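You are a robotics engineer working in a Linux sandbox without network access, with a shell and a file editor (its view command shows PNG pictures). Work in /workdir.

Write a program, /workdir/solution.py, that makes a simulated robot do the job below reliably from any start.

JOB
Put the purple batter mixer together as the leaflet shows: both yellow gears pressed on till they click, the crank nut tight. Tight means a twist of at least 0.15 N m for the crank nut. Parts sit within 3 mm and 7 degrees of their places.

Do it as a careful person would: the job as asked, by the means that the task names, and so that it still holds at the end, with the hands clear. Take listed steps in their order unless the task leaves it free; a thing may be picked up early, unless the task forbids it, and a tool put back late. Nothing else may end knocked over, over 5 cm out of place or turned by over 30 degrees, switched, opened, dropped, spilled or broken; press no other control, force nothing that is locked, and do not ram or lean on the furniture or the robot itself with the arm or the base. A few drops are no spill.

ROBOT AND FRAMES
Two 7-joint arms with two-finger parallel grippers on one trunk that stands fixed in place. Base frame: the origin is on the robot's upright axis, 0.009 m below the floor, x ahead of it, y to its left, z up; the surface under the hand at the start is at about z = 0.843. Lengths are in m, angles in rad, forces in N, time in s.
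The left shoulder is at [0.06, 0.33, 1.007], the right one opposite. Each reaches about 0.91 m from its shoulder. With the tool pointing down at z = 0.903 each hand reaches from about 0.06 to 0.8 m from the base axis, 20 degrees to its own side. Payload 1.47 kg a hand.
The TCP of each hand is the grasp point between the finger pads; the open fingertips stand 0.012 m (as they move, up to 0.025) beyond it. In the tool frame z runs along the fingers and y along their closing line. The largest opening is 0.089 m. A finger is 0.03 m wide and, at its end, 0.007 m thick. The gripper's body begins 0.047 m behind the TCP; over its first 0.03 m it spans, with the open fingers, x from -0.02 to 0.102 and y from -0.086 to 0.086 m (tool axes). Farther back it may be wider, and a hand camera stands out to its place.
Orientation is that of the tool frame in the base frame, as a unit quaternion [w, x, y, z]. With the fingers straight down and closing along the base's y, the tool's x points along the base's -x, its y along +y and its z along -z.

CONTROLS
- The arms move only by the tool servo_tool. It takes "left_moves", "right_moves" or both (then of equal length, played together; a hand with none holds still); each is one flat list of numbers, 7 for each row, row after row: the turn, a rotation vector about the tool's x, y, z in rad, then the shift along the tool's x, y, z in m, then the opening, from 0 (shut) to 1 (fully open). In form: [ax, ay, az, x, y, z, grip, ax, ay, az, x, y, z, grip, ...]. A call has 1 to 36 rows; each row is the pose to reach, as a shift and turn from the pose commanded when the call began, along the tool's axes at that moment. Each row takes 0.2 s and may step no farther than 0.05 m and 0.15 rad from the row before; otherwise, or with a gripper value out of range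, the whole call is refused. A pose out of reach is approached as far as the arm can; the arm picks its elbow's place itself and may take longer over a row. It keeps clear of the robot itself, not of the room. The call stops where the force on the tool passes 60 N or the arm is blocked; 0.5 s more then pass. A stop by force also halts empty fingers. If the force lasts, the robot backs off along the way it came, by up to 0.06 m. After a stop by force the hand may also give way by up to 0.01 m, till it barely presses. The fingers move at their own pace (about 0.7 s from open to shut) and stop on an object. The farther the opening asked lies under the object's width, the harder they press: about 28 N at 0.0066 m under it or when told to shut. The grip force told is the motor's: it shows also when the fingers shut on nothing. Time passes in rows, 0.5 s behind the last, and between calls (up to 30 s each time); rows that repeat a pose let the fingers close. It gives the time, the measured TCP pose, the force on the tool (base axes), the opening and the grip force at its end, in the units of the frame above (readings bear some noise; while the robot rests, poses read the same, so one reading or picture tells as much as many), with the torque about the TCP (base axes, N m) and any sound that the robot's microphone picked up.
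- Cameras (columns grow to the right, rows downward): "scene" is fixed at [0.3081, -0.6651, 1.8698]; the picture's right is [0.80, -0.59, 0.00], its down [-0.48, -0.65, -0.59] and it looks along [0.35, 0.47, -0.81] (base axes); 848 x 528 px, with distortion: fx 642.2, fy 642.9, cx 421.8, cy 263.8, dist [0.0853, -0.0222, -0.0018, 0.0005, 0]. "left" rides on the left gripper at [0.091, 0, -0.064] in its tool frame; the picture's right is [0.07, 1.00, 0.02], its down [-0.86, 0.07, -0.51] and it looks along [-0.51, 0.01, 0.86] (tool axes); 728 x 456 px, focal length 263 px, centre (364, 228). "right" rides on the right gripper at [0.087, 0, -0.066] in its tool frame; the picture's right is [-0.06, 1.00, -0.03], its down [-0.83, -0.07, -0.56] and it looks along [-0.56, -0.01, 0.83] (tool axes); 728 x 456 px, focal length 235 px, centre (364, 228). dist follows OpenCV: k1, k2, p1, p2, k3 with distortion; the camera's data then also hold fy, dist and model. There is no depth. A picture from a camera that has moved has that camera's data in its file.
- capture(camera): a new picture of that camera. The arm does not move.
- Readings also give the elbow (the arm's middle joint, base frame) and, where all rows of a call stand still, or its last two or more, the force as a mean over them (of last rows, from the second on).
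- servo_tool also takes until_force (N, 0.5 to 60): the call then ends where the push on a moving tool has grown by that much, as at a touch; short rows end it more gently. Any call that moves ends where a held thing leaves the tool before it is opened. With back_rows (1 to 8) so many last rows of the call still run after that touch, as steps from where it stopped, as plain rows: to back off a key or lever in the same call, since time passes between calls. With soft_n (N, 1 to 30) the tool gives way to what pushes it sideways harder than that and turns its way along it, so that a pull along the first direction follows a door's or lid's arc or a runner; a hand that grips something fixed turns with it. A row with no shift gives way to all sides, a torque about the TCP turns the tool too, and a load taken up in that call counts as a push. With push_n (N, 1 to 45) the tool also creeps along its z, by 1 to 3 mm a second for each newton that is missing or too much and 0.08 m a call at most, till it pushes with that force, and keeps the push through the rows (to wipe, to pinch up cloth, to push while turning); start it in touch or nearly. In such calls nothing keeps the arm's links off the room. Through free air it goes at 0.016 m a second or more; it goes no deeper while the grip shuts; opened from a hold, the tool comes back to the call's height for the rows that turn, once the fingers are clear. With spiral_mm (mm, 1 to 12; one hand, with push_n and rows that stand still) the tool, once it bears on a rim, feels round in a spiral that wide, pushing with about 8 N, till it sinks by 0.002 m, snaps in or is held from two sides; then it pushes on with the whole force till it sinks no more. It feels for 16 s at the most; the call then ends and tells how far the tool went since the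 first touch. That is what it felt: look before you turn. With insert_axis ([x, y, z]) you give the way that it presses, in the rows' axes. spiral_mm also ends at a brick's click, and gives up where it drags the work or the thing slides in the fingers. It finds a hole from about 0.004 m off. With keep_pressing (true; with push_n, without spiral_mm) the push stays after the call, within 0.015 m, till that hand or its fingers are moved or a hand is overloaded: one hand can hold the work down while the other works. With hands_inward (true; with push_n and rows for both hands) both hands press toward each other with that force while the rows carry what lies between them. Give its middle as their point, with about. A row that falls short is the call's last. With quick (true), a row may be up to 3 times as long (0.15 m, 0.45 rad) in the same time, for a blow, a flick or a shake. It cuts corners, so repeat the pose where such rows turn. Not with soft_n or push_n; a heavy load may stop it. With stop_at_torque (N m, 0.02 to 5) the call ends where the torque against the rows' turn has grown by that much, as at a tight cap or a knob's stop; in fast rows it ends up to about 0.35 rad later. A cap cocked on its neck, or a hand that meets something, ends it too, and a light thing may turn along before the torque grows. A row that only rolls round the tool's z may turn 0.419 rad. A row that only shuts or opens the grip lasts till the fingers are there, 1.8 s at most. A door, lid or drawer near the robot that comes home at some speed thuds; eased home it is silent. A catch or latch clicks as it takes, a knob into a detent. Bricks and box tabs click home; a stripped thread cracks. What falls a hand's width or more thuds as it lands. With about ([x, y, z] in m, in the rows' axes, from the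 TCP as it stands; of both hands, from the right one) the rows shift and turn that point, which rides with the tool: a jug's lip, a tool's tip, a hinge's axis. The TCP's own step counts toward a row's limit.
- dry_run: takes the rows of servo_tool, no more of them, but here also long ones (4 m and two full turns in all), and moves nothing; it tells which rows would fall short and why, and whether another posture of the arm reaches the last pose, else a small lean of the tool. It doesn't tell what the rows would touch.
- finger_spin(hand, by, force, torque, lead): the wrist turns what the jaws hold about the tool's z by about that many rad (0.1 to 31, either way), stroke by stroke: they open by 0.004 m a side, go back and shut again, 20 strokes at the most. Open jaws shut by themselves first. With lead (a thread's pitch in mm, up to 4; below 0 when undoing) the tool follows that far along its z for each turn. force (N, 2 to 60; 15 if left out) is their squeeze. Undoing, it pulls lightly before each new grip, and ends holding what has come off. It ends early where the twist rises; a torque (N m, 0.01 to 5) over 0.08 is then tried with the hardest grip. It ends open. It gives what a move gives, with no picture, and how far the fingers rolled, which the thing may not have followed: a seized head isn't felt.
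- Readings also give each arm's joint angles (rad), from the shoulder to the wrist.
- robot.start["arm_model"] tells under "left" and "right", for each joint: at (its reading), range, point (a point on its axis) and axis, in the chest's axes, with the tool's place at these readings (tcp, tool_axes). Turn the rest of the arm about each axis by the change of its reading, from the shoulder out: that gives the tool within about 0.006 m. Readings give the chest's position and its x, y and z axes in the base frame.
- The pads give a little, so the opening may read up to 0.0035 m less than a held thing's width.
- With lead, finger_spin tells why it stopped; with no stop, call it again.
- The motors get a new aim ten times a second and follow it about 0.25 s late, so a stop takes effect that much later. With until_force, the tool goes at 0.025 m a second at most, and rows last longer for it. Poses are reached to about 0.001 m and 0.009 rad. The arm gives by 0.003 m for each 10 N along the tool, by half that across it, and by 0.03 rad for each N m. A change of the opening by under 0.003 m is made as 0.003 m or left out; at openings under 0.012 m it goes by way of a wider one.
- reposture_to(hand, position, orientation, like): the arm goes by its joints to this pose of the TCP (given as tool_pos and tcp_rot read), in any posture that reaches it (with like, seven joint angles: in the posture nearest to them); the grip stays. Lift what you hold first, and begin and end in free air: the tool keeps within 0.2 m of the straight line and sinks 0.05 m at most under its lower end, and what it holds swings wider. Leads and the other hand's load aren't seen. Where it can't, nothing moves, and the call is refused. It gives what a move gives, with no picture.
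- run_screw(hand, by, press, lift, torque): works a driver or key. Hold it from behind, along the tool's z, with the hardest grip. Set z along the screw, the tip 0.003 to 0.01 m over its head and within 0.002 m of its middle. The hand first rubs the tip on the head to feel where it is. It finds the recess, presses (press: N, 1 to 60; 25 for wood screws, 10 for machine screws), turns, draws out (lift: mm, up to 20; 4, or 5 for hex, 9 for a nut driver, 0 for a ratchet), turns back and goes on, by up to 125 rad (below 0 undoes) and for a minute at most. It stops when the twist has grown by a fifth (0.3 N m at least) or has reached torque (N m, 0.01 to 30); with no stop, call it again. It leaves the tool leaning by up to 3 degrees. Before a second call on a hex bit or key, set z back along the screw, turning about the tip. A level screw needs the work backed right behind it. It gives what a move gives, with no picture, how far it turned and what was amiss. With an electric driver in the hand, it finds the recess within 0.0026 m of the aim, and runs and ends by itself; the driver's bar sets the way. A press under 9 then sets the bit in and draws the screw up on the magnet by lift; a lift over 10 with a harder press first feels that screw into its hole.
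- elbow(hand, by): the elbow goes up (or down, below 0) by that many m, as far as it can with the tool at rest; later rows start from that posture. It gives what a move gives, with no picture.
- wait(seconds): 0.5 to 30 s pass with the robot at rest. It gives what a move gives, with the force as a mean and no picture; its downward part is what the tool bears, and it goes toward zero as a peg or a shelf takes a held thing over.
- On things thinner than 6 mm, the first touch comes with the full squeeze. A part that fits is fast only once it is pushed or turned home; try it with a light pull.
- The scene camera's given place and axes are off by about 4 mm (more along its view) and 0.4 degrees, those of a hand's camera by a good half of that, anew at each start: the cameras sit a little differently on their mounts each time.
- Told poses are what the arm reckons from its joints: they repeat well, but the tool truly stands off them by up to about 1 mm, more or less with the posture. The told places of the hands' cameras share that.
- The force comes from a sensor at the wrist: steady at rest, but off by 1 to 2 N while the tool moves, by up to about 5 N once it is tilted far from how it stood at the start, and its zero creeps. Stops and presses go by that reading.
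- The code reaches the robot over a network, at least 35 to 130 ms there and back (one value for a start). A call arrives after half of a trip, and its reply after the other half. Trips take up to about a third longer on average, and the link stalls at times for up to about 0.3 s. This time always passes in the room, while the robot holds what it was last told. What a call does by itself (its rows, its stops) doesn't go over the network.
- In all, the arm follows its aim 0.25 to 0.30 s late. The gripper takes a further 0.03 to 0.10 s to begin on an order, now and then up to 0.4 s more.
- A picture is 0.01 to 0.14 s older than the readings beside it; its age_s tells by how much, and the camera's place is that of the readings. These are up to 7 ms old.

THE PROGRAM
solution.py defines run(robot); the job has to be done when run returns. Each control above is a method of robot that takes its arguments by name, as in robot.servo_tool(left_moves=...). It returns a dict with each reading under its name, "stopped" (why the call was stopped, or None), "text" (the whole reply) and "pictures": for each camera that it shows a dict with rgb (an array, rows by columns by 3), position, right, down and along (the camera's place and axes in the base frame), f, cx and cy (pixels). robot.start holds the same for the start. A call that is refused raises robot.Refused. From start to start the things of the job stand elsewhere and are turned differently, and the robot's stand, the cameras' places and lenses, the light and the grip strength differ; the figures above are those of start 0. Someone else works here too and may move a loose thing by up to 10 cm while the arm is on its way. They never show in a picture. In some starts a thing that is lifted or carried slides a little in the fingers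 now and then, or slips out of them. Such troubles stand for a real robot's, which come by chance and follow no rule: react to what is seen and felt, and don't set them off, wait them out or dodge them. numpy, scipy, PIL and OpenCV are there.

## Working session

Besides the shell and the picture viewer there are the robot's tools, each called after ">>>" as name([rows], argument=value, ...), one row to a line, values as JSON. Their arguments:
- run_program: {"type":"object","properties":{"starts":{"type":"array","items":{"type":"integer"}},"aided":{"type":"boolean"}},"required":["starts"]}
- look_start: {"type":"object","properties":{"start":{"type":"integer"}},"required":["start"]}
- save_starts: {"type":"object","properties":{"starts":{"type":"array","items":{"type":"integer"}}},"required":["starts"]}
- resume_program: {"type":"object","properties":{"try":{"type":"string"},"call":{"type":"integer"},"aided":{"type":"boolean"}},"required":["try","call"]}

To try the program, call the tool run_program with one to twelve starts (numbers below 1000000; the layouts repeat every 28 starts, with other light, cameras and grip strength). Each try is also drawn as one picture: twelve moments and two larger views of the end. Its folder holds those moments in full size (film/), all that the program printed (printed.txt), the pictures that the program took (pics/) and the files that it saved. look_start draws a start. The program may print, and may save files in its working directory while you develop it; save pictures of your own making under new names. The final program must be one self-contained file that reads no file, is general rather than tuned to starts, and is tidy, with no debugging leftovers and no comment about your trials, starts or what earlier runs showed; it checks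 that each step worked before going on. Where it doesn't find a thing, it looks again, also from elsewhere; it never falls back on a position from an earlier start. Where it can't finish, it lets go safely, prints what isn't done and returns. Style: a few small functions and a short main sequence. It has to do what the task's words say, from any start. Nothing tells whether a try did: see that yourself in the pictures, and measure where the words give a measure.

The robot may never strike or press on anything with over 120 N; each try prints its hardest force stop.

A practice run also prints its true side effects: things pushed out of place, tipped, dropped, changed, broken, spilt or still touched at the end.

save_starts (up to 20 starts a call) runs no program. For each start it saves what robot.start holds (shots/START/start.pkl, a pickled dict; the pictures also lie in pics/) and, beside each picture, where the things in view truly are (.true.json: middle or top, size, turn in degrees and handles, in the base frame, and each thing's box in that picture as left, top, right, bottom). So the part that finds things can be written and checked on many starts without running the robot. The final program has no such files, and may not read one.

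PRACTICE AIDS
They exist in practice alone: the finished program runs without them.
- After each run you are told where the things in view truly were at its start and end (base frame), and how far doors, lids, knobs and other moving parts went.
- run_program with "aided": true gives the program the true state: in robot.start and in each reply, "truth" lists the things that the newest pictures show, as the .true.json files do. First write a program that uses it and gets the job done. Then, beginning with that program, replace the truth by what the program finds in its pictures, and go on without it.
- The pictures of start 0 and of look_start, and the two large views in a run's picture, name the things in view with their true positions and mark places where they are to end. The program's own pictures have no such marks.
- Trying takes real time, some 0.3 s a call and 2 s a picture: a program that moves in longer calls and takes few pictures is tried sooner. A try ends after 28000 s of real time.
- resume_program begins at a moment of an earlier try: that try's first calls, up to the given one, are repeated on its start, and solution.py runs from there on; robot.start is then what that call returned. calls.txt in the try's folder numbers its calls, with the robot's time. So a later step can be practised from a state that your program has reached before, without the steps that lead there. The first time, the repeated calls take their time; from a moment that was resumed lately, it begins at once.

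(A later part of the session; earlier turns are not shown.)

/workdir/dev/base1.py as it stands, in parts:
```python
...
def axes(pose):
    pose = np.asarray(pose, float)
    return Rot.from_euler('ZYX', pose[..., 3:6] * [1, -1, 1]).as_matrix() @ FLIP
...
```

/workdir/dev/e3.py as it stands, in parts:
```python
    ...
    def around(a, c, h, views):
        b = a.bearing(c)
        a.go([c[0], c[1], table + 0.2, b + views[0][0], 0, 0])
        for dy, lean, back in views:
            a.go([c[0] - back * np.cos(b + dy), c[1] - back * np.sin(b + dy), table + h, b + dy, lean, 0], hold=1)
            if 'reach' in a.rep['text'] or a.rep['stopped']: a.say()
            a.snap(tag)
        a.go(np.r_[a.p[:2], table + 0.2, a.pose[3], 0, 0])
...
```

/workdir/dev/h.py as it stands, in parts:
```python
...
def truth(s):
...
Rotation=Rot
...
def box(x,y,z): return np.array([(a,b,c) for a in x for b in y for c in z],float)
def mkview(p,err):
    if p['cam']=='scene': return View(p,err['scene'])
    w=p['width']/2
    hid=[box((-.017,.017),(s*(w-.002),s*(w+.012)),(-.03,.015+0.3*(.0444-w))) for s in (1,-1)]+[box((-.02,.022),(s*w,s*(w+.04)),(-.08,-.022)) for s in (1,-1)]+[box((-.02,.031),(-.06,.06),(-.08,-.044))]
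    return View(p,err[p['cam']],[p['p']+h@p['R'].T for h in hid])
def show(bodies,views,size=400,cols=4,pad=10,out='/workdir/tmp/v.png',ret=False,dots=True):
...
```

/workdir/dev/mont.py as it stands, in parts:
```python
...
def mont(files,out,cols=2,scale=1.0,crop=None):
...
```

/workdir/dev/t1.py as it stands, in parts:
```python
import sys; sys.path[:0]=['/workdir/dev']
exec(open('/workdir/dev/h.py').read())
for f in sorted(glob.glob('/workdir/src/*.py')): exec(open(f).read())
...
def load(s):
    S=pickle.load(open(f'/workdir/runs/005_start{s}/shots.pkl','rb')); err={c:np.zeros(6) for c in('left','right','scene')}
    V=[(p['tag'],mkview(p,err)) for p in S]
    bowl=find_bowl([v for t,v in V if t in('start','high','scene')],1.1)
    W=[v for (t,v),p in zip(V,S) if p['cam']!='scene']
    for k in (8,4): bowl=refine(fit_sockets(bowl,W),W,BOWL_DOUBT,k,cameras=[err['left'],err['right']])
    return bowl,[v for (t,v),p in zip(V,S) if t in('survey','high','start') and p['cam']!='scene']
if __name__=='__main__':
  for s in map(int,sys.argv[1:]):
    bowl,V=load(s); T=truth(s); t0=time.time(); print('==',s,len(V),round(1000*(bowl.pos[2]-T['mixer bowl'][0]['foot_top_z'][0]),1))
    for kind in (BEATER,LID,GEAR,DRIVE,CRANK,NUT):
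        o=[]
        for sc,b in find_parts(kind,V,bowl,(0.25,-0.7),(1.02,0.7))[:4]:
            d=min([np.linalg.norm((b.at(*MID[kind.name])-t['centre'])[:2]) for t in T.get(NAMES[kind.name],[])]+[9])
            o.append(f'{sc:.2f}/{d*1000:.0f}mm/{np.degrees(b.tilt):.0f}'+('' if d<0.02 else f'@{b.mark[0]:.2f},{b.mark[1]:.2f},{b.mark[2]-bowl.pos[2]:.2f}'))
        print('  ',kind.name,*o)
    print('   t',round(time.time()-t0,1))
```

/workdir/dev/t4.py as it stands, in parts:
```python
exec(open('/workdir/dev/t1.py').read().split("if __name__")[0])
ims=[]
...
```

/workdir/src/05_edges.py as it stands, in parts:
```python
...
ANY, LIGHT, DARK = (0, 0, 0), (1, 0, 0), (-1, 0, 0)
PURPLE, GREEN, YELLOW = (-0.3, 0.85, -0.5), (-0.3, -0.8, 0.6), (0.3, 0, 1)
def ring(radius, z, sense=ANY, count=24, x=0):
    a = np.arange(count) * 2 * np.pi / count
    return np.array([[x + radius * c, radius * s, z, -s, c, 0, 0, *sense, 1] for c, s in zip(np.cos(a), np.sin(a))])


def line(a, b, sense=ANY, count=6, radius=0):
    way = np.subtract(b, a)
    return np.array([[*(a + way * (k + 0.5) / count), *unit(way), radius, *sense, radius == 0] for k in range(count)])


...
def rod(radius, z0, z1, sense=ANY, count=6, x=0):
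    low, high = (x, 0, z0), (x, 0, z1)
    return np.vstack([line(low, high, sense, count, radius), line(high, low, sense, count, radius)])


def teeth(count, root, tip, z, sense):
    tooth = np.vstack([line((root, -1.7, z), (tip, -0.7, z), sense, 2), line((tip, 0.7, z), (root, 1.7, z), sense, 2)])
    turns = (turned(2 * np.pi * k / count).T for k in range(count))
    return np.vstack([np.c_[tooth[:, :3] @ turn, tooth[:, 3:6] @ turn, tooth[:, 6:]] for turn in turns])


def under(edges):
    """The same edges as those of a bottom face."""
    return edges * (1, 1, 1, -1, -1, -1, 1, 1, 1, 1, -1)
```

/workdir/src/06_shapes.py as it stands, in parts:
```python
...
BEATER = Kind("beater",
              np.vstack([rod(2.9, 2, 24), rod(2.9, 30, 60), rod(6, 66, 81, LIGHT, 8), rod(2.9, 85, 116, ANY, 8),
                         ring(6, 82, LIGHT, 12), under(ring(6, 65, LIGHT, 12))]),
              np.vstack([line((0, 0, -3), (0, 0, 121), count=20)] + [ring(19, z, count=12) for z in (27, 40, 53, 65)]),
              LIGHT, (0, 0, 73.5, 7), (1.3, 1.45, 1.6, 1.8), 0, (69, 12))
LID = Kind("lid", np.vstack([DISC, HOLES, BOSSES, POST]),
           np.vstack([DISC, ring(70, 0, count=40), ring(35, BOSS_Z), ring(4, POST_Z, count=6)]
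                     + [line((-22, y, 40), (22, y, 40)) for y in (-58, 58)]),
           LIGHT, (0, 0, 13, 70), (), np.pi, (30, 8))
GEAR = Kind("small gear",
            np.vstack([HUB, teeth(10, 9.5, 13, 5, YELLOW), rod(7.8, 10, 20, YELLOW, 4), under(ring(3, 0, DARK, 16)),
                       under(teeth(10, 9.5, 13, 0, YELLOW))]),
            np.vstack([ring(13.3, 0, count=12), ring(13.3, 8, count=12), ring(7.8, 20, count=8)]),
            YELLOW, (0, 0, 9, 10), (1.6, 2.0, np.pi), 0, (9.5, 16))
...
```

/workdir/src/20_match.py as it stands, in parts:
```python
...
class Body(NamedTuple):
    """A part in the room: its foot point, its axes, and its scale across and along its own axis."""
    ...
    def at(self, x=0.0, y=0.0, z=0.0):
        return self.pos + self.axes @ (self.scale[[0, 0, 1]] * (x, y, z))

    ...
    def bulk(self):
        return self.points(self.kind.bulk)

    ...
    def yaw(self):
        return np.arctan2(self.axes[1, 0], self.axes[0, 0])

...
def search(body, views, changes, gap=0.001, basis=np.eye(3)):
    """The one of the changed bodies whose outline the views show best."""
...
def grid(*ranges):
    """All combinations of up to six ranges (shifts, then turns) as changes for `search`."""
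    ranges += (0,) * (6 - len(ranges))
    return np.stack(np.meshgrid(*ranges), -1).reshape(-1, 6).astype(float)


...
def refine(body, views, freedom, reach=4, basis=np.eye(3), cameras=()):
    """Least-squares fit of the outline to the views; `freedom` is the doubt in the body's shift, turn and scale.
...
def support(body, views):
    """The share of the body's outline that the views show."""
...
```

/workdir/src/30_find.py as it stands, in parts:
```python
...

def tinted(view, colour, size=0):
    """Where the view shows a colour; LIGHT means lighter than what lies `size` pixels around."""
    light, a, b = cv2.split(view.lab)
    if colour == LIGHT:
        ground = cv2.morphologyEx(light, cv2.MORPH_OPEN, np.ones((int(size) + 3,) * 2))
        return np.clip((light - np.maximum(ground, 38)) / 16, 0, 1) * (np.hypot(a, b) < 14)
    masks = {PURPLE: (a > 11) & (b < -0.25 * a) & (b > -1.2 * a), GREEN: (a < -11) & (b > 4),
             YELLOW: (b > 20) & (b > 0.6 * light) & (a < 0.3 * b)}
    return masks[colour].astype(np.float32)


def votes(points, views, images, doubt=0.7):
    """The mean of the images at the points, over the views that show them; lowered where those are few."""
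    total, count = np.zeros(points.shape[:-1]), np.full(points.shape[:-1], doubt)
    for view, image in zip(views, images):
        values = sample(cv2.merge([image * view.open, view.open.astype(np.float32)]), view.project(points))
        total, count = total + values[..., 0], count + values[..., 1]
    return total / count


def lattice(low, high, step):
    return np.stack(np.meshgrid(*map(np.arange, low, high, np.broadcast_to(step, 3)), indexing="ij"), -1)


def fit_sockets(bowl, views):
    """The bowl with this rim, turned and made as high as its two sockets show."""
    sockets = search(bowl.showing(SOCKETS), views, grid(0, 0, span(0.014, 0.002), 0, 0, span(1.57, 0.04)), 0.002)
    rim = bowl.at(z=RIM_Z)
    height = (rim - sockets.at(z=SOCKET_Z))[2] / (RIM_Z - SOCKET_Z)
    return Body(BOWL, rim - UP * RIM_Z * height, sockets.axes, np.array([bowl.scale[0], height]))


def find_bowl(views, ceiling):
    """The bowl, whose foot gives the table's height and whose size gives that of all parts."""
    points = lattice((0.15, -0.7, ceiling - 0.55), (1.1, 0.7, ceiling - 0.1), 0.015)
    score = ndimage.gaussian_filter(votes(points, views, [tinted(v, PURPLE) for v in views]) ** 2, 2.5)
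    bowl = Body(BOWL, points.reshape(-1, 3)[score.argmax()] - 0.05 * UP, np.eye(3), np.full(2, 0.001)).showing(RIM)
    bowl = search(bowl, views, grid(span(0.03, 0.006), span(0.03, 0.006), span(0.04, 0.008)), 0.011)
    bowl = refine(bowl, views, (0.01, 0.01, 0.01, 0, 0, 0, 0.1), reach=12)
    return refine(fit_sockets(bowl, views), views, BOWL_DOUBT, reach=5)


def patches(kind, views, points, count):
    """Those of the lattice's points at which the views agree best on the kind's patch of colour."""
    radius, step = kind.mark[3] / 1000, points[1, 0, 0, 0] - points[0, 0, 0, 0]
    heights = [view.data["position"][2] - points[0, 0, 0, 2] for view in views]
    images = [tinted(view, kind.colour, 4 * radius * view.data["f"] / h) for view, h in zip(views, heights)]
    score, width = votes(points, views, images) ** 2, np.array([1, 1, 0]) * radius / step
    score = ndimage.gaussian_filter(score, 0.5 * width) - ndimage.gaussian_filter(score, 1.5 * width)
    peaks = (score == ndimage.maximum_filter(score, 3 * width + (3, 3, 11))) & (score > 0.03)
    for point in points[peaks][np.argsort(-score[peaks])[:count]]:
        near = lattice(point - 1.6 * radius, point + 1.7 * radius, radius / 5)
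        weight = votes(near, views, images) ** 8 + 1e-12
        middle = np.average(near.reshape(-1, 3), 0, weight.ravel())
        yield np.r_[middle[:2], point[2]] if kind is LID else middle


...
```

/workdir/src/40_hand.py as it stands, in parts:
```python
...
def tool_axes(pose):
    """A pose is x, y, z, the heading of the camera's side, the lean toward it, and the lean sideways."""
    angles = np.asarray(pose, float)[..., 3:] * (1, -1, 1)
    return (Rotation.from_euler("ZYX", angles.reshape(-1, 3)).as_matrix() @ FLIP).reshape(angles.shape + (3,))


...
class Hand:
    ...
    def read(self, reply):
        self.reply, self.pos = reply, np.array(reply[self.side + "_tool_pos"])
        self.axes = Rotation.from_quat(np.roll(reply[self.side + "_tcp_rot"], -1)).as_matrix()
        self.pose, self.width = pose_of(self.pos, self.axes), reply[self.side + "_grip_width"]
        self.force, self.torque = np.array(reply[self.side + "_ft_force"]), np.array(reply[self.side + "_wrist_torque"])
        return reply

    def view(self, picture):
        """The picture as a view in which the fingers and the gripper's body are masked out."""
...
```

View /workdir/tmp/v.png

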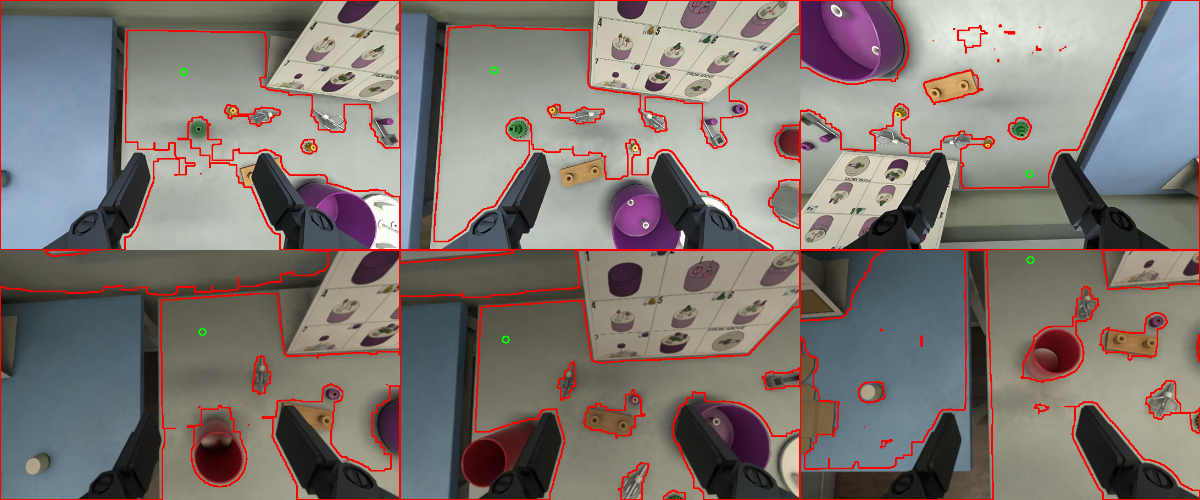

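```bash
cd /workdir
cat > src/10_view.py <<'E'


# ---------------------------------------------------------------- pictures

def sample(image, pixels):
    """Bilinear values of an image at an array of pixels; zero outside it."""
    flat = pixels.reshape(-1, 2).astype(np.float32)
    rows = np.resize(flat, (len(flat) // 200 + 1, 200, 2))
    values = cv2.remap(image, rows, None, cv2.INTER_LINEAR)
    return values.reshape(-1, *image.shape[2:])[:len(flat)].reshape(pixels.shape[:-1] + image.shape[2:])


class View:
    """A picture, balanced so that the table is mid grey, with its camera and that camera's mounting error."""

    def __init__(self, picture, error, table, hidden=()):
        self.data, self.error = picture, error
        rgb = picture["rgb"].astype(np.float32)
        self.open = np.ones(rgb.shape[:2], np.uint8)
        for corners in hidden:
            cv2.fillConvexPoly(self.open, cv2.convexHull(self.project(corners).astype(np.int32)), 0)
        pixels = self.project(lattice((0.33, -0.4, table), (0.8, 0.4, table + 0.001), 0.01))
        shown = sample(rgb, pixels)[sample(self.open, pixels) > 0]
        grey = shown[np.ptp(shown, axis=1) < 0.3 * shown.mean(1)]
        rgb *= 0.45 / (np.median(grey, axis=0) if len(grey) > 50 else np.median(rgb[self.open > 0]))
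        self.lab = cv2.cvtColor(cv2.GaussianBlur(np.minimum(rgb, 1), (0, 0), 0.7), cv2.COLOR_RGB2Lab)

    def frame(self):
        told = np.array([self.data[k] for k in ("right", "down", "along")])
        return self.data["position"] + self.error[:3] @ told, cv2.Rodrigues(self.error[3:])[0] @ told

    def project(self, points):
        centre, frame = self.frame()
        d, local = self.data, (points - centre) @ frame.T
        depth = np.maximum(local[..., 2], 0.004)
        x, y = np.clip(local[..., 0] / depth, -30, 30), np.clip(local[..., 1] / depth, -30, 30)
        if "dist" in d:
            k1, k2, p1, p2, k3 = d["dist"]
            r = np.minimum(x * x + y * y, 1.5)
            gain = 1 + r * (k1 + r * (k2 + r * k3)) + 2 * (p1 * y + p2 * x)
            x, y = x * gain + p2 * r, y * gain + p1 * r
        return np.stack([d["cx"] - 0.5 + d["f"] * x, d["cy"] - 0.5 + d.get("fy", d["f"]) * y], -1)

    def shows(self, point):
        return sample(self.open, self.project(point[None]))[0] > 0

    def pixels(self, length, point):
        """How many pixels a length at this point covers."""
        return length * self.data["f"] / np.linalg.norm(point - self.data["position"])

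    def tinted(self, colour, size=0):
        """Where the picture shows a colour; LIGHT means lighter than what lies within `size` pixels."""
        light, a, b = cv2.split(self.lab)
        if colour == LIGHT:
            ground = cv2.morphologyEx(light, cv2.MORPH_OPEN, np.ones((int(size) + 3,) * 2))
            return cv2.dilate(np.clip((light - np.maximum(ground, 38)) / 16, 0, 1) * (np.hypot(a, b) < 14), None)
        masks = {PURPLE: (a > 11) & (b < -0.25 * a) & (b > -1.2 * a), GREEN: (a < -11) & (b > 4),
                 YELLOW: (b > 20) & (b > 0.6 * light) & (a < 0.3 * b)}
        return masks[colour].astype(np.float32)

    @functools.cached_property
    def busy(self):
        """Where the picture shows something other than bare table."""
        light, a, b = cv2.split(cv2.GaussianBlur(self.lab, (0, 0), 1.0))
        detail = np.abs(light - cv2.GaussianBlur(light, (0, 0), 3))
        odd = (detail > 0.4 + 3 * np.median(detail)) | (np.hypot(a, b) > 11) | (abs(light - 50) > 22)
        labels = ndimage.label(cv2.morphologyEx(odd.astype(np.uint8), cv2.MORPH_CLOSE, np.ones((21, 21))) == 0)[0]
        return ((labels == 0) | (np.bincount(labels.ravel())[labels] < labels.size / 20)).astype(np.float32)
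E
cat > src/00_head.py <<'E'
"""Assembles the batter mixer as its leaflet shows: beaters, lid, small gears, drive gear, crank, nut."""
import functools
import itertools
from typing import NamedTuple

import cv2
import numpy as np
from scipy import ndimage
from scipy.spatial.transform import Rotation

UP = np.array([0.0, 0.0, 1.0])
RANDOM = np.random.default_rng(0)
MOUNT_DOUBT = (0.002, 0.002, 0.004, 0.004, 0.004, 0.004)      # of a camera's told place (m) and axes (rad)
BOWL_DOUBT = (0.01, 0.01, 0.01, 0, 0, 0.1, 0.03, 0.05)        # of the bowl's place, turn and scale


class Trouble(Exception):
    """Something didn't go as it should."""


def unit(v):
    return v / (np.linalg.norm(v, axis=-1, keepdims=True) + 1e-12)


def wrap(angle, period=2 * np.pi):
    return (angle + period / 2) % period - period / 2


def heading(v):
    return np.arctan2(v[..., 1], v[..., 0])


def turned(yaw, tilt=0.0):
    return Rotation.from_euler("ZX", (yaw, tilt)).as_matrix()


def span(half, step):
    return np.arange(-round(half / step), round(half / step) + 1) * step


def box(*ranges):
    return np.array(list(itertools.product(*ranges)), float)


def lattice(low, high, step):
    return np.stack(np.meshgrid(*map(np.arange, low, high, np.broadcast_to(step, 3)), indexing="ij"), -1)
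E
python3 - <<'E'
s=open('src/30_find.py').read()
s=s.replace(s[s.index("def tinted"):s.index("def votes")],"").replace(s[s.index("def lattice"):s.index("def fit_sockets")],"")
s=s.replace("tinted(v, PURPLE)","v.tinted(PURPLE)")
s=s[:s.index("def patches")]+'''def patches(kind, views, points):
    """The places near a lattice's points where the views agree on the kind's patch of colour, the clearest first."""
    radius, step = kind.mark[3] / 1000, points[1, 0, 0, 0] - points[0, 0, 0, 0]
    heights = [view.data["position"][2] - points[0, 0, 0, 2] for view in views]
    images = [view.tinted(kind.colour, 4 * radius * view.data["f"] / h) for view, h in zip(views, heights)]
    score, width = votes(points, views, images) ** 2, np.array([1, 1, 0]) * radius / step
    score = ndimage.gaussian_filter(score, 0.5 * width) - ndimage.gaussian_filter(score, 1.5 * width)
    peaks = (score == ndimage.maximum_filter(score, 3 * width + (3, 3, 11))) & (score > 0.02)
    crowding = votes(points[:, :, :1], views, [view.busy for view in views])
    score *= 1.1 - ndimage.gaussian_filter(crowding, width + (5, 5, 0))
    for point in points[peaks][np.argsort(-score[peaks])]:
        near = lattice(point - 1.6 * radius, point + 1.7 * radius, radius / 5)
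        middle = np.average(near.reshape(-1, 3), 0, votes(near, views, images).ravel() ** 8 + 1e-12)
        yield np.r_[middle[:2], point[2]] if kind is LID else middle


def pose_at(body, views, table):
    """The best fit of the body, in any heading, with its patch of colour about where it is now."""
    air = body.bulk[:, 2].min() - table
    if abs(air) < (0.008 if body.tilt else 0.02):
        body = body._replace(pos=body.pos - air * UP)
    wide, fine, lean = 0.002 + body.kind.mark[3] / 12000, span(0.003, 0.001), 0.1 * (body.tilt > 0)
    body = search(body, views, grid(0, 0, 0, 0, 0, span(3.14, 0.05)), 0.002)
    body = search(body, views, grid(span(2 * wide, wide / 2), span(2 * wide, wide / 2)), wide)
    body = search(body, views, grid(fine, fine, 0, 0, 0, span(0.1, 0.05)))
    body = search(body, views, grid(0, 0, 0, 0, 0, span(3.14, 0.03)), basis=body.axes)
    body = search(body, views, grid(fine, fine, span(0.004, 0.002)))
    return refine(body, views, (0.003, 0.003, 0.003, lean, lean, 0.05))


def find_parts(kind, views, bowl, low, high, count, known=()):
    """Up to `count` parts of a kind, other than the known ones, that the views show between two corners."""
    found, table = [], bowl.pos[2]
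    points = lattice((*low, table + 0.008), (*high, table + 0.18), (0.006, 0.006, 0.01))
    for mark in itertools.islice(patches(kind, views, points), 14):
        near, fits = sorted((view for view in views if view.shows(mark)), key=lambda v: -v.pixels(1, mark))[:5], []
        for tilt in (0, *kind.falls) if len(near) > 1 else ():
            body = Body(kind, np.zeros(3), turned(0, tilt), bowl.scale)
            body = body._replace(pos=mark - body.mark)
            if body.bulk[:, 2].min() > table - 0.02:
                body = pose_at(body, near, table)
                odd = 0.05 * (tilt != 0 and kind is not BEATER) + 0.1 * (body.bulk[:, 2].min() > table + 0.02)
                fits.append((support(body, near) - odd, body))
        found += fits
        best = distinct(found, known)[:count]
        if sum(score > SURE for score, _ in best) == count:
            break
    return [body for score, body in distinct(found, known)[:count] if score > LIKELY]


def distinct(fits, known):
    """The best of each cluster of (score, body), the surest first, but for those that are known bodies."""
    kept = []
    for score, body in sorted(fits, key=lambda fit: -fit[0]):
        if all(np.linalg.norm(body.mark - other.mark) > 0.018 for other in [*known, *(b for _, b in kept)]):
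            kept.append((score, body))
    return kept
'''
s=s.replace("def votes","SURE, LIKELY = 0.55, 0.33       # shares of an outline that have to show\n\n\ndef votes",1)
open('src/30_find.py','w').write(s)
s=open('src/06_shapes.py').read()
s=s.replace("ring(6, 82, LIGHT, 12), under(ring(6, 65, LIGHT, 12))]),","ring(6, 82, LIGHT, 12), under(ring(6, 65, LIGHT, 12)), around(4, rod(1.3, 39, 54, ANY, 3, 20.5))]),")
open('src/06_shapes.py','w').write(s)
s=open('src/05_edges.py').read()
old=s[s.index("def teeth"):s.index("def under")]
s=s.replace(old,'''def around(count, edges):
    turns = (turned(2 * np.pi * k / count).T for k in range(count))
    return np.vstack([np.c_[edges[:, :3] @ turn, edges[:, 3:6] @ turn, edges[:, 6:]] for turn in turns])


def teeth(count, root, tip, z, sense):
    flanks = line((root, -1.7, z), (tip, -0.7, z), sense, 2), line((tip, 0.7, z), (root, 1.7, z), sense, 2)
    return around(count, np.vstack(flanks))


''')
open('src/05_edges.py','w').write(s)
s=open('src/20_match.py').read()
s=s.replace("np.arctan2(self.axes[1, 0], self.axes[0, 0])","heading(self.axes[:, 0])")
open('src/20_match.py','w').write(s)
s=open('dev/h.py').read()
s=s.replace("def mkview(p,err):","def mkview(p,err,table):").replace("View(p,err['scene'])","View(p,err['scene'],table)").replace("View(p,err[p['cam']],[","View(p,err[p['cam']],table,[")
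open('dev/h.py','w').write(s)
s=open('dev/t1.py').read()
s=s.replace("mkview(p,err)","mkview(p,err,truth(s)['mixer bowl'][0]['foot_top_z'][0])")
s=s.replace("for sc,b in find_parts(kind,V,bowl,(0.25,-0.7),(1.02,0.7))[:4]:","got=find_parts(kind,V,bowl,(0.25,-0.7),(1.02,0.7),2 if kind in (BEATER,GEAR) else 1)\n        if kind is BEATER: IMS+=[show([b],sorted((v for v in V if v.shows(b.mark)),key=lambda v:-v.pixels(1,b.mark))[1:2],300,ret=True)[0] for b in got]\n        for sc,b in LAST[0][:4]:".replace("kind in (BEATER,GEAR)","kind is BEATER or kind is GEAR"))
s=s.replace("if __name__=='__main__':","if __name__=='__main__':\n  LAST=[0]; IMS=[]; _d=distinct\n  def distinct(*a): LAST[0]=_d(*a); return LAST[0]").replace("print('  ',kind.name,*o)","print(' |',kind.name,*o,end='')")
s+="  mont(IMS,f'/workdir/tmp/v{sys.argv[1]}.png',5)\n"
open('dev/t1.py','w').write(s)
E
cat > src/35_room.py <<'E'


# ---------------------------------------------------------------- what is in the way

CORNER, CELL, BARRED = np.array([0.1, -0.8]), 0.0025, 100
COLUMNS = lattice((*CORNER + 0.005, 0), (1.1, 0.8, 0.265), 0.01)


def skyline(views, table):
    """Over a 1 cm grid: the greatest height of things that the views allow, and where the table lies bare."""
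    share = votes(COLUMNS + table * UP, views, [view.busy for view in views], 1e-3)
    gaps = np.cumsum(ndimage.maximum_filter(share, (1, 1, 2)) < 0.75, 2)
    labels = ndimage.label(ndimage.binary_opening(share[..., 0] < 0.75, iterations=2))[0]
    bare = labels == np.bincount(labels[25:65, 50:110].ravel(), minlength=2)[1:].argmax() + 1
    top = cv2.fillConvexPoly(np.zeros(bare.shape), cv2.convexHull(np.argwhere(bare.T).astype(np.int32)), 1)
    return 0.01 * (gaps < 3).sum(2) * (share[..., 0] > 0.75) * ndimage.binary_erosion(top, iterations=2), bare


def footprint(body, margin):
    """The cells of the 1 cm grid that lie under a body or within `margin` of it."""
    corners = cv2.convexHull(((body.bulk[:, :2] - CORNER) / 0.01).astype(np.int32)[:, ::-1].copy())
    covered = cv2.fillConvexPoly(np.zeros(COLUMNS.shape[:2]), corners, 1)
    return ndimage.distance_transform_edt(covered == 0) <= margin / 0.01


def cells(points):
    index = np.clip(((points[..., :2] - CORNER) / CELL).astype(int), 0, (399, 639))
    return index[..., 0], index[..., 1]


def grown(heights, sideways, upward):
    disc = cv2.getStructuringElement(cv2.MORPH_ELLIPSE, (2 * round(sideways / CELL) + 1,) * 2)
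    return cv2.dilate((heights + upward * (heights > 0)).astype(np.float32), disc)


class Room:
    """Height maps of the known bodies, which bar the way, and of the other things, whose heights are upper bounds."""

    def __init__(self, table, clutter, bodies):
        known, clutter = np.zeros((400, 640)), np.kron(clutter, np.ones((4, 4)))
        for body in bodies:
            np.maximum.at(known, cells(body.bulk), body.bulk[:, 2] - table)
        both = np.maximum(known, clutter)
        self.table, self.for_arm = table, grown(both, 0.05, 0.05)
        self.levels = [(BARRED, grown(known, 0.004, 0)), (1.5, grown(clutter, 0.005, 0.005)),
                       (0.3, grown(both, 0.01, 0.006)), (0.1, grown(both, 0.022, 0.018))]

    def cost(self, hand, poses, width, held=None):
        """For each pose: how near the hand, its load and its arm come to things and to the ends of the arm's reach."""
        shape = hand.shape(width) if held is None else np.vstack([hand.shape(width), held.bulk])
        points = poses[:, None, :3] + shape @ np.swapaxes(tool_axes(poses), 1, 2) - self.table * UP
        where = cells(points)
        cost = sum(weight * np.sqrt((points[..., 2] < heights[where]).sum(1)) for weight, heights in self.levels)
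        strain, links = hand.arm(poses)
        height = links[..., 2] - self.table
        return cost + strain + 3 * (height < self.for_arm[cells(links)]).sum(1) + BARRED * (height < 0.065).any(1)
E
python3 dev/t1.py 0 3 4 8 9 & python3 dev/t1.py 1 5 6 10 11 > tmp/o2; wait; cat tmp/o2
python3 - <<'E'
import pickle,numpy as np
for s in (3,0,1,5,8,12):
    S=pickle.load(open(f'/workdir/shots/{s}/start.pkl','rb'))
    print([(np.round((np.array(S['pictures'][c]['position'])-S[c+'_tool_pos'])*(-1,1,-1),3).tolist(),np.round(S['pictures'][c]['along'],2).tolist()) for c in('left','right')])
E
```

```text
== 0 16 -0.2
 | beater 0.60/0mm/0 0.52/1mm/0 0.28/656mm/95@0.82,-0.45,0.01 0.26/688mm/102@0.84,-0.48,0.01 | lid 0.69/1mm/0 | small gear 0.79/1mm/0 0.78/1mm/0 -0.04/526mm/0@0.75,-0.70,0.13 -0.06/491mm/0@0.72,-0.67,0.17 | drive gear 0.67/0mm/0 | crank 0.82/1mm/0 | crank nut 0.84/1mm/0 0.27/486mm/92@0.77,-0.29,0.02   t 12.9
== 3 16 0.1
 | beater 0.62/2mm/93 0.59/1mm/106 | lid 0.62/0mm/0 | small gear 0.81/1mm/0 0.81/1mm/0 | drive gear 0.68/0mm/0 | crank 0.86/0mm/0 | crank nut 0.90/0mm/0 0.28/109mm/88@0.73,-0.23,0.02   t 6.7
== 4 16 0.5
 | beater 0.57/0mm/105 0.45/4mm/106 0.43/652mm/75@0.94,-0.40,0.16 0.43/644mm/82@0.92,-0.37,0.17 | lid 0.64/1mm/0 | small gear 0.72/0mm/0 0.69/1mm/0 | drive gear 0.68/0mm/0 | crank 0.80/1mm/0 | crank nut 0.83/1mm/0 0.33/402mm/90@0.70,-0.34,0.02   t 12.4
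== 8 16 -0.5
 | beater 0.78/2mm/99 0.72/1mm/100 0.36/238mm/91@0.40,0.27,0.02 | lid 0.60/1mm/0 | small gear 0.77/0mm/0 0.55/0mm/0 | drive gear 0.63/0mm/0 | crank 0.89/0mm/0 | crank nut 0.89/0mm/0 0.34/51mm/93@0.45,0.25,0.02   t 7.3
== 9 16 -0.4
 | beater 0.58/1mm/0 0.46/1mm/0 0.41/245mm/86@0.88,-0.28,0.01 0.32/412mm/75@0.65,-0.42,0.02 | lid 0.22/377mm/0@0.93,-0.22,0.04 0.09/459mm/0@0.93,0.03,0.05 0.09/345mm/0@0.88,-0.11,0.17 0.08/482mm/0@0.50,-0.71,0.01 | small gear 0.79/0mm/0 0.74/0mm/0 | drive gear 0.66/0mm/0 | crank 0.85/1mm/0 | crank nut 0.90/1mm/0 0.24/715mm/86@0.69,-0.47,0.02   t 14.2
== 1 16 -0.5
 | beater 0.69/1mm/0 0.67/1mm/0 | lid 0.79/1mm/0 | small gear 0.78/0mm/0 0.77/0mm/0 | drive gear 0.66/0mm/0 | crank 0.83/1mm/0 | crank nut 0.92/0mm/0 0.32/165mm/93@0.76,-0.25,0.02   t 7.2
== 5 16 0.1
 | beater 0.69/0mm/105 0.59/4mm/103 | lid 0.72/0mm/0 | small gear 0.77/1mm/0 0.75/1mm/0 | drive gear 0.73/1mm/0 | crank 0.76/0mm/0 0.34/406mm/93@0.42,0.11,0.02 0.20/364mm/0@0.43,0.10,0.02 | crank nut 0.87/1mm/0 0.27/418mm/92@0.76,-0.13,0.02   t 7.5
== 6 16 -0.4
 | beater 0.65/1mm/103 0.63/1mm/96 0.42/200mm/89@0.79,0.07,0.01 0.33/307mm/88@0.82,-0.27,0.01 | lid 0.69/0mm/0 | small gear 0.73/1mm/0 0.72/1mm/0 | drive gear 0.56/2mm/0 | crank 0.83/1mm/0 | crank nut 0.92/1mm/0 0.29/189mm/92@0.66,-0.27,0.02   t 9.2
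== 10 16 0.1
 | beater 0.73/1mm/0 0.72/0mm/0 | lid 0.76/1mm/0 0.01/622mm/0@0.60,0.37,0.01 -0.01/303mm/0@0.37,-0.52,0.10 -0.03/86mm/0@0.35,-0.15,0.18 | small gear 0.79/1mm/0 0.77/1mm/0 -0.04/434mm/0@0.81,-0.61,0.17 | drive gear 0.71/0mm/0 | crank 0.87/0mm/0 | crank nut 0.92/1mm/0 0.31/366mm/89@0.66,-0.22,0.03   t 7.9
== 11 16 -0.6
 | beater 0.61/1mm/0 0.54/3mm/0 0.45/199mm/101@0.75,0.10,0.01 0.35/214mm/87@0.76,0.02,0.03 | lid 0.68/1mm/0 -0.07/186mm/0@0.36,-0.36,0.14 | small gear 0.64/1mm/0 0.56/1mm/0 | drive gear 0.52/2mm/0 0.06/558mm/178@0.44,0.71,0.05 0.00/508mm/0@0.83,-0.06,0.14 -0.04/525mm/179@0.85,-0.05,0.14 | crank 0.71/0mm/0 | crank nut 0.74/1mm/0 0.29/522mm/91@0.72,-0.37,0.02   t 13.3
[([0.085, -0.006, -0.065], [0.51, 0.04, -0.86]), ([0.09, 0.001, -0.064], [0.53, 0.04, -0.85])]
[([0.092, -0.0, -0.064], [0.51, 0.01, -0.86]), ([0.087, -0.001, -0.066], [0.56, -0.01, -0.83])]
[([0.087, -0.004, -0.067], [0.56, 0.0, -0.83]), ([0.09, -0.005, -0.069], [0.51, 0.02, -0.86])]
[([0.09, -0.001, -0.066], [0.55, 0.0, -0.84]), ([0.086, -0.006, -0.066], [0.49, 0.05, -0.87])]
[([0.084, -0.001, -0.066], [0.56, -0.05, -0.82]), ([0.09, -0.002, -0.064], [0.47, -0.01, -0.88])]
[([0.09, -0.005, -0.068], [0.46, -0.05, -0.89]), ([0.091, -0.003, -0.07], [0.49, 0.01, -0.87])]
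```

View /workdir/tmp/v1.png

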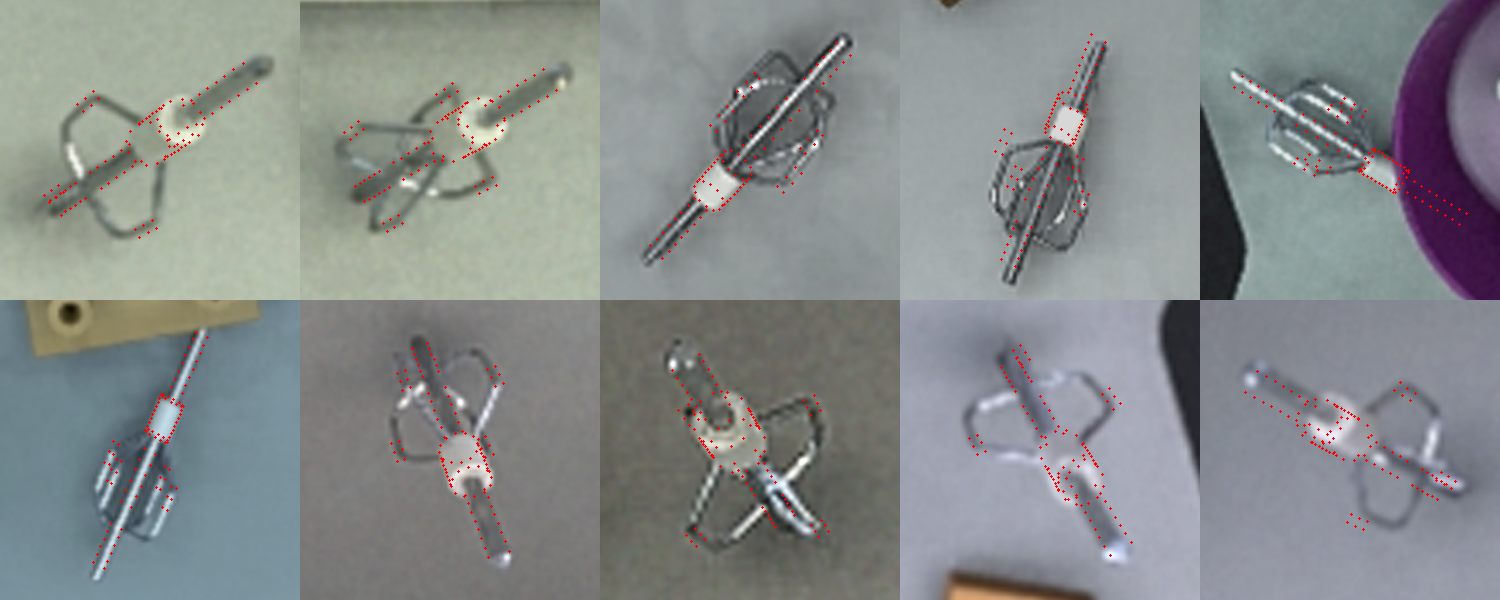

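```bash
cd /workdir && ls . src dev runs && wc -l src/*.py
```

```text
.:
dev
pics
runs
shots
solution.py
src
start0
tmp

dev:
base0.py
base1.py
e1.py
e2.py
e3.py
e4.py
e5.py
e6.py
e7.py
h.py
hook.py
mont.py
t1.py
t2.py
t3.py
t4.py

runs:
003_start0
004_start16
004_start2
004_start21
005_start0
005_start1
005_start10
005_start11
005_start2
005_start3
005_start4
005_start5
005_start6
005_start7
005_start8
005_start9
006_start15
007_start15
008_start15
009_start15
010_start15
011_start15
012_start15
013_start15
014_start15
015_start3
016_start15

src:
00_head.py
05_edges.py
06_shapes.py
10_view.py
20_match.py
30_find.py
35_room.py
40_hand.py
   46 src/00_head.py
   43 src/05_edges.py
   55 src/06_shapes.py
   68 src/10_view.py
  130 src/20_match.py
   91 src/30_find.py
   56 src/35_room.py
  100 src/40_hand.py
  589 total
```

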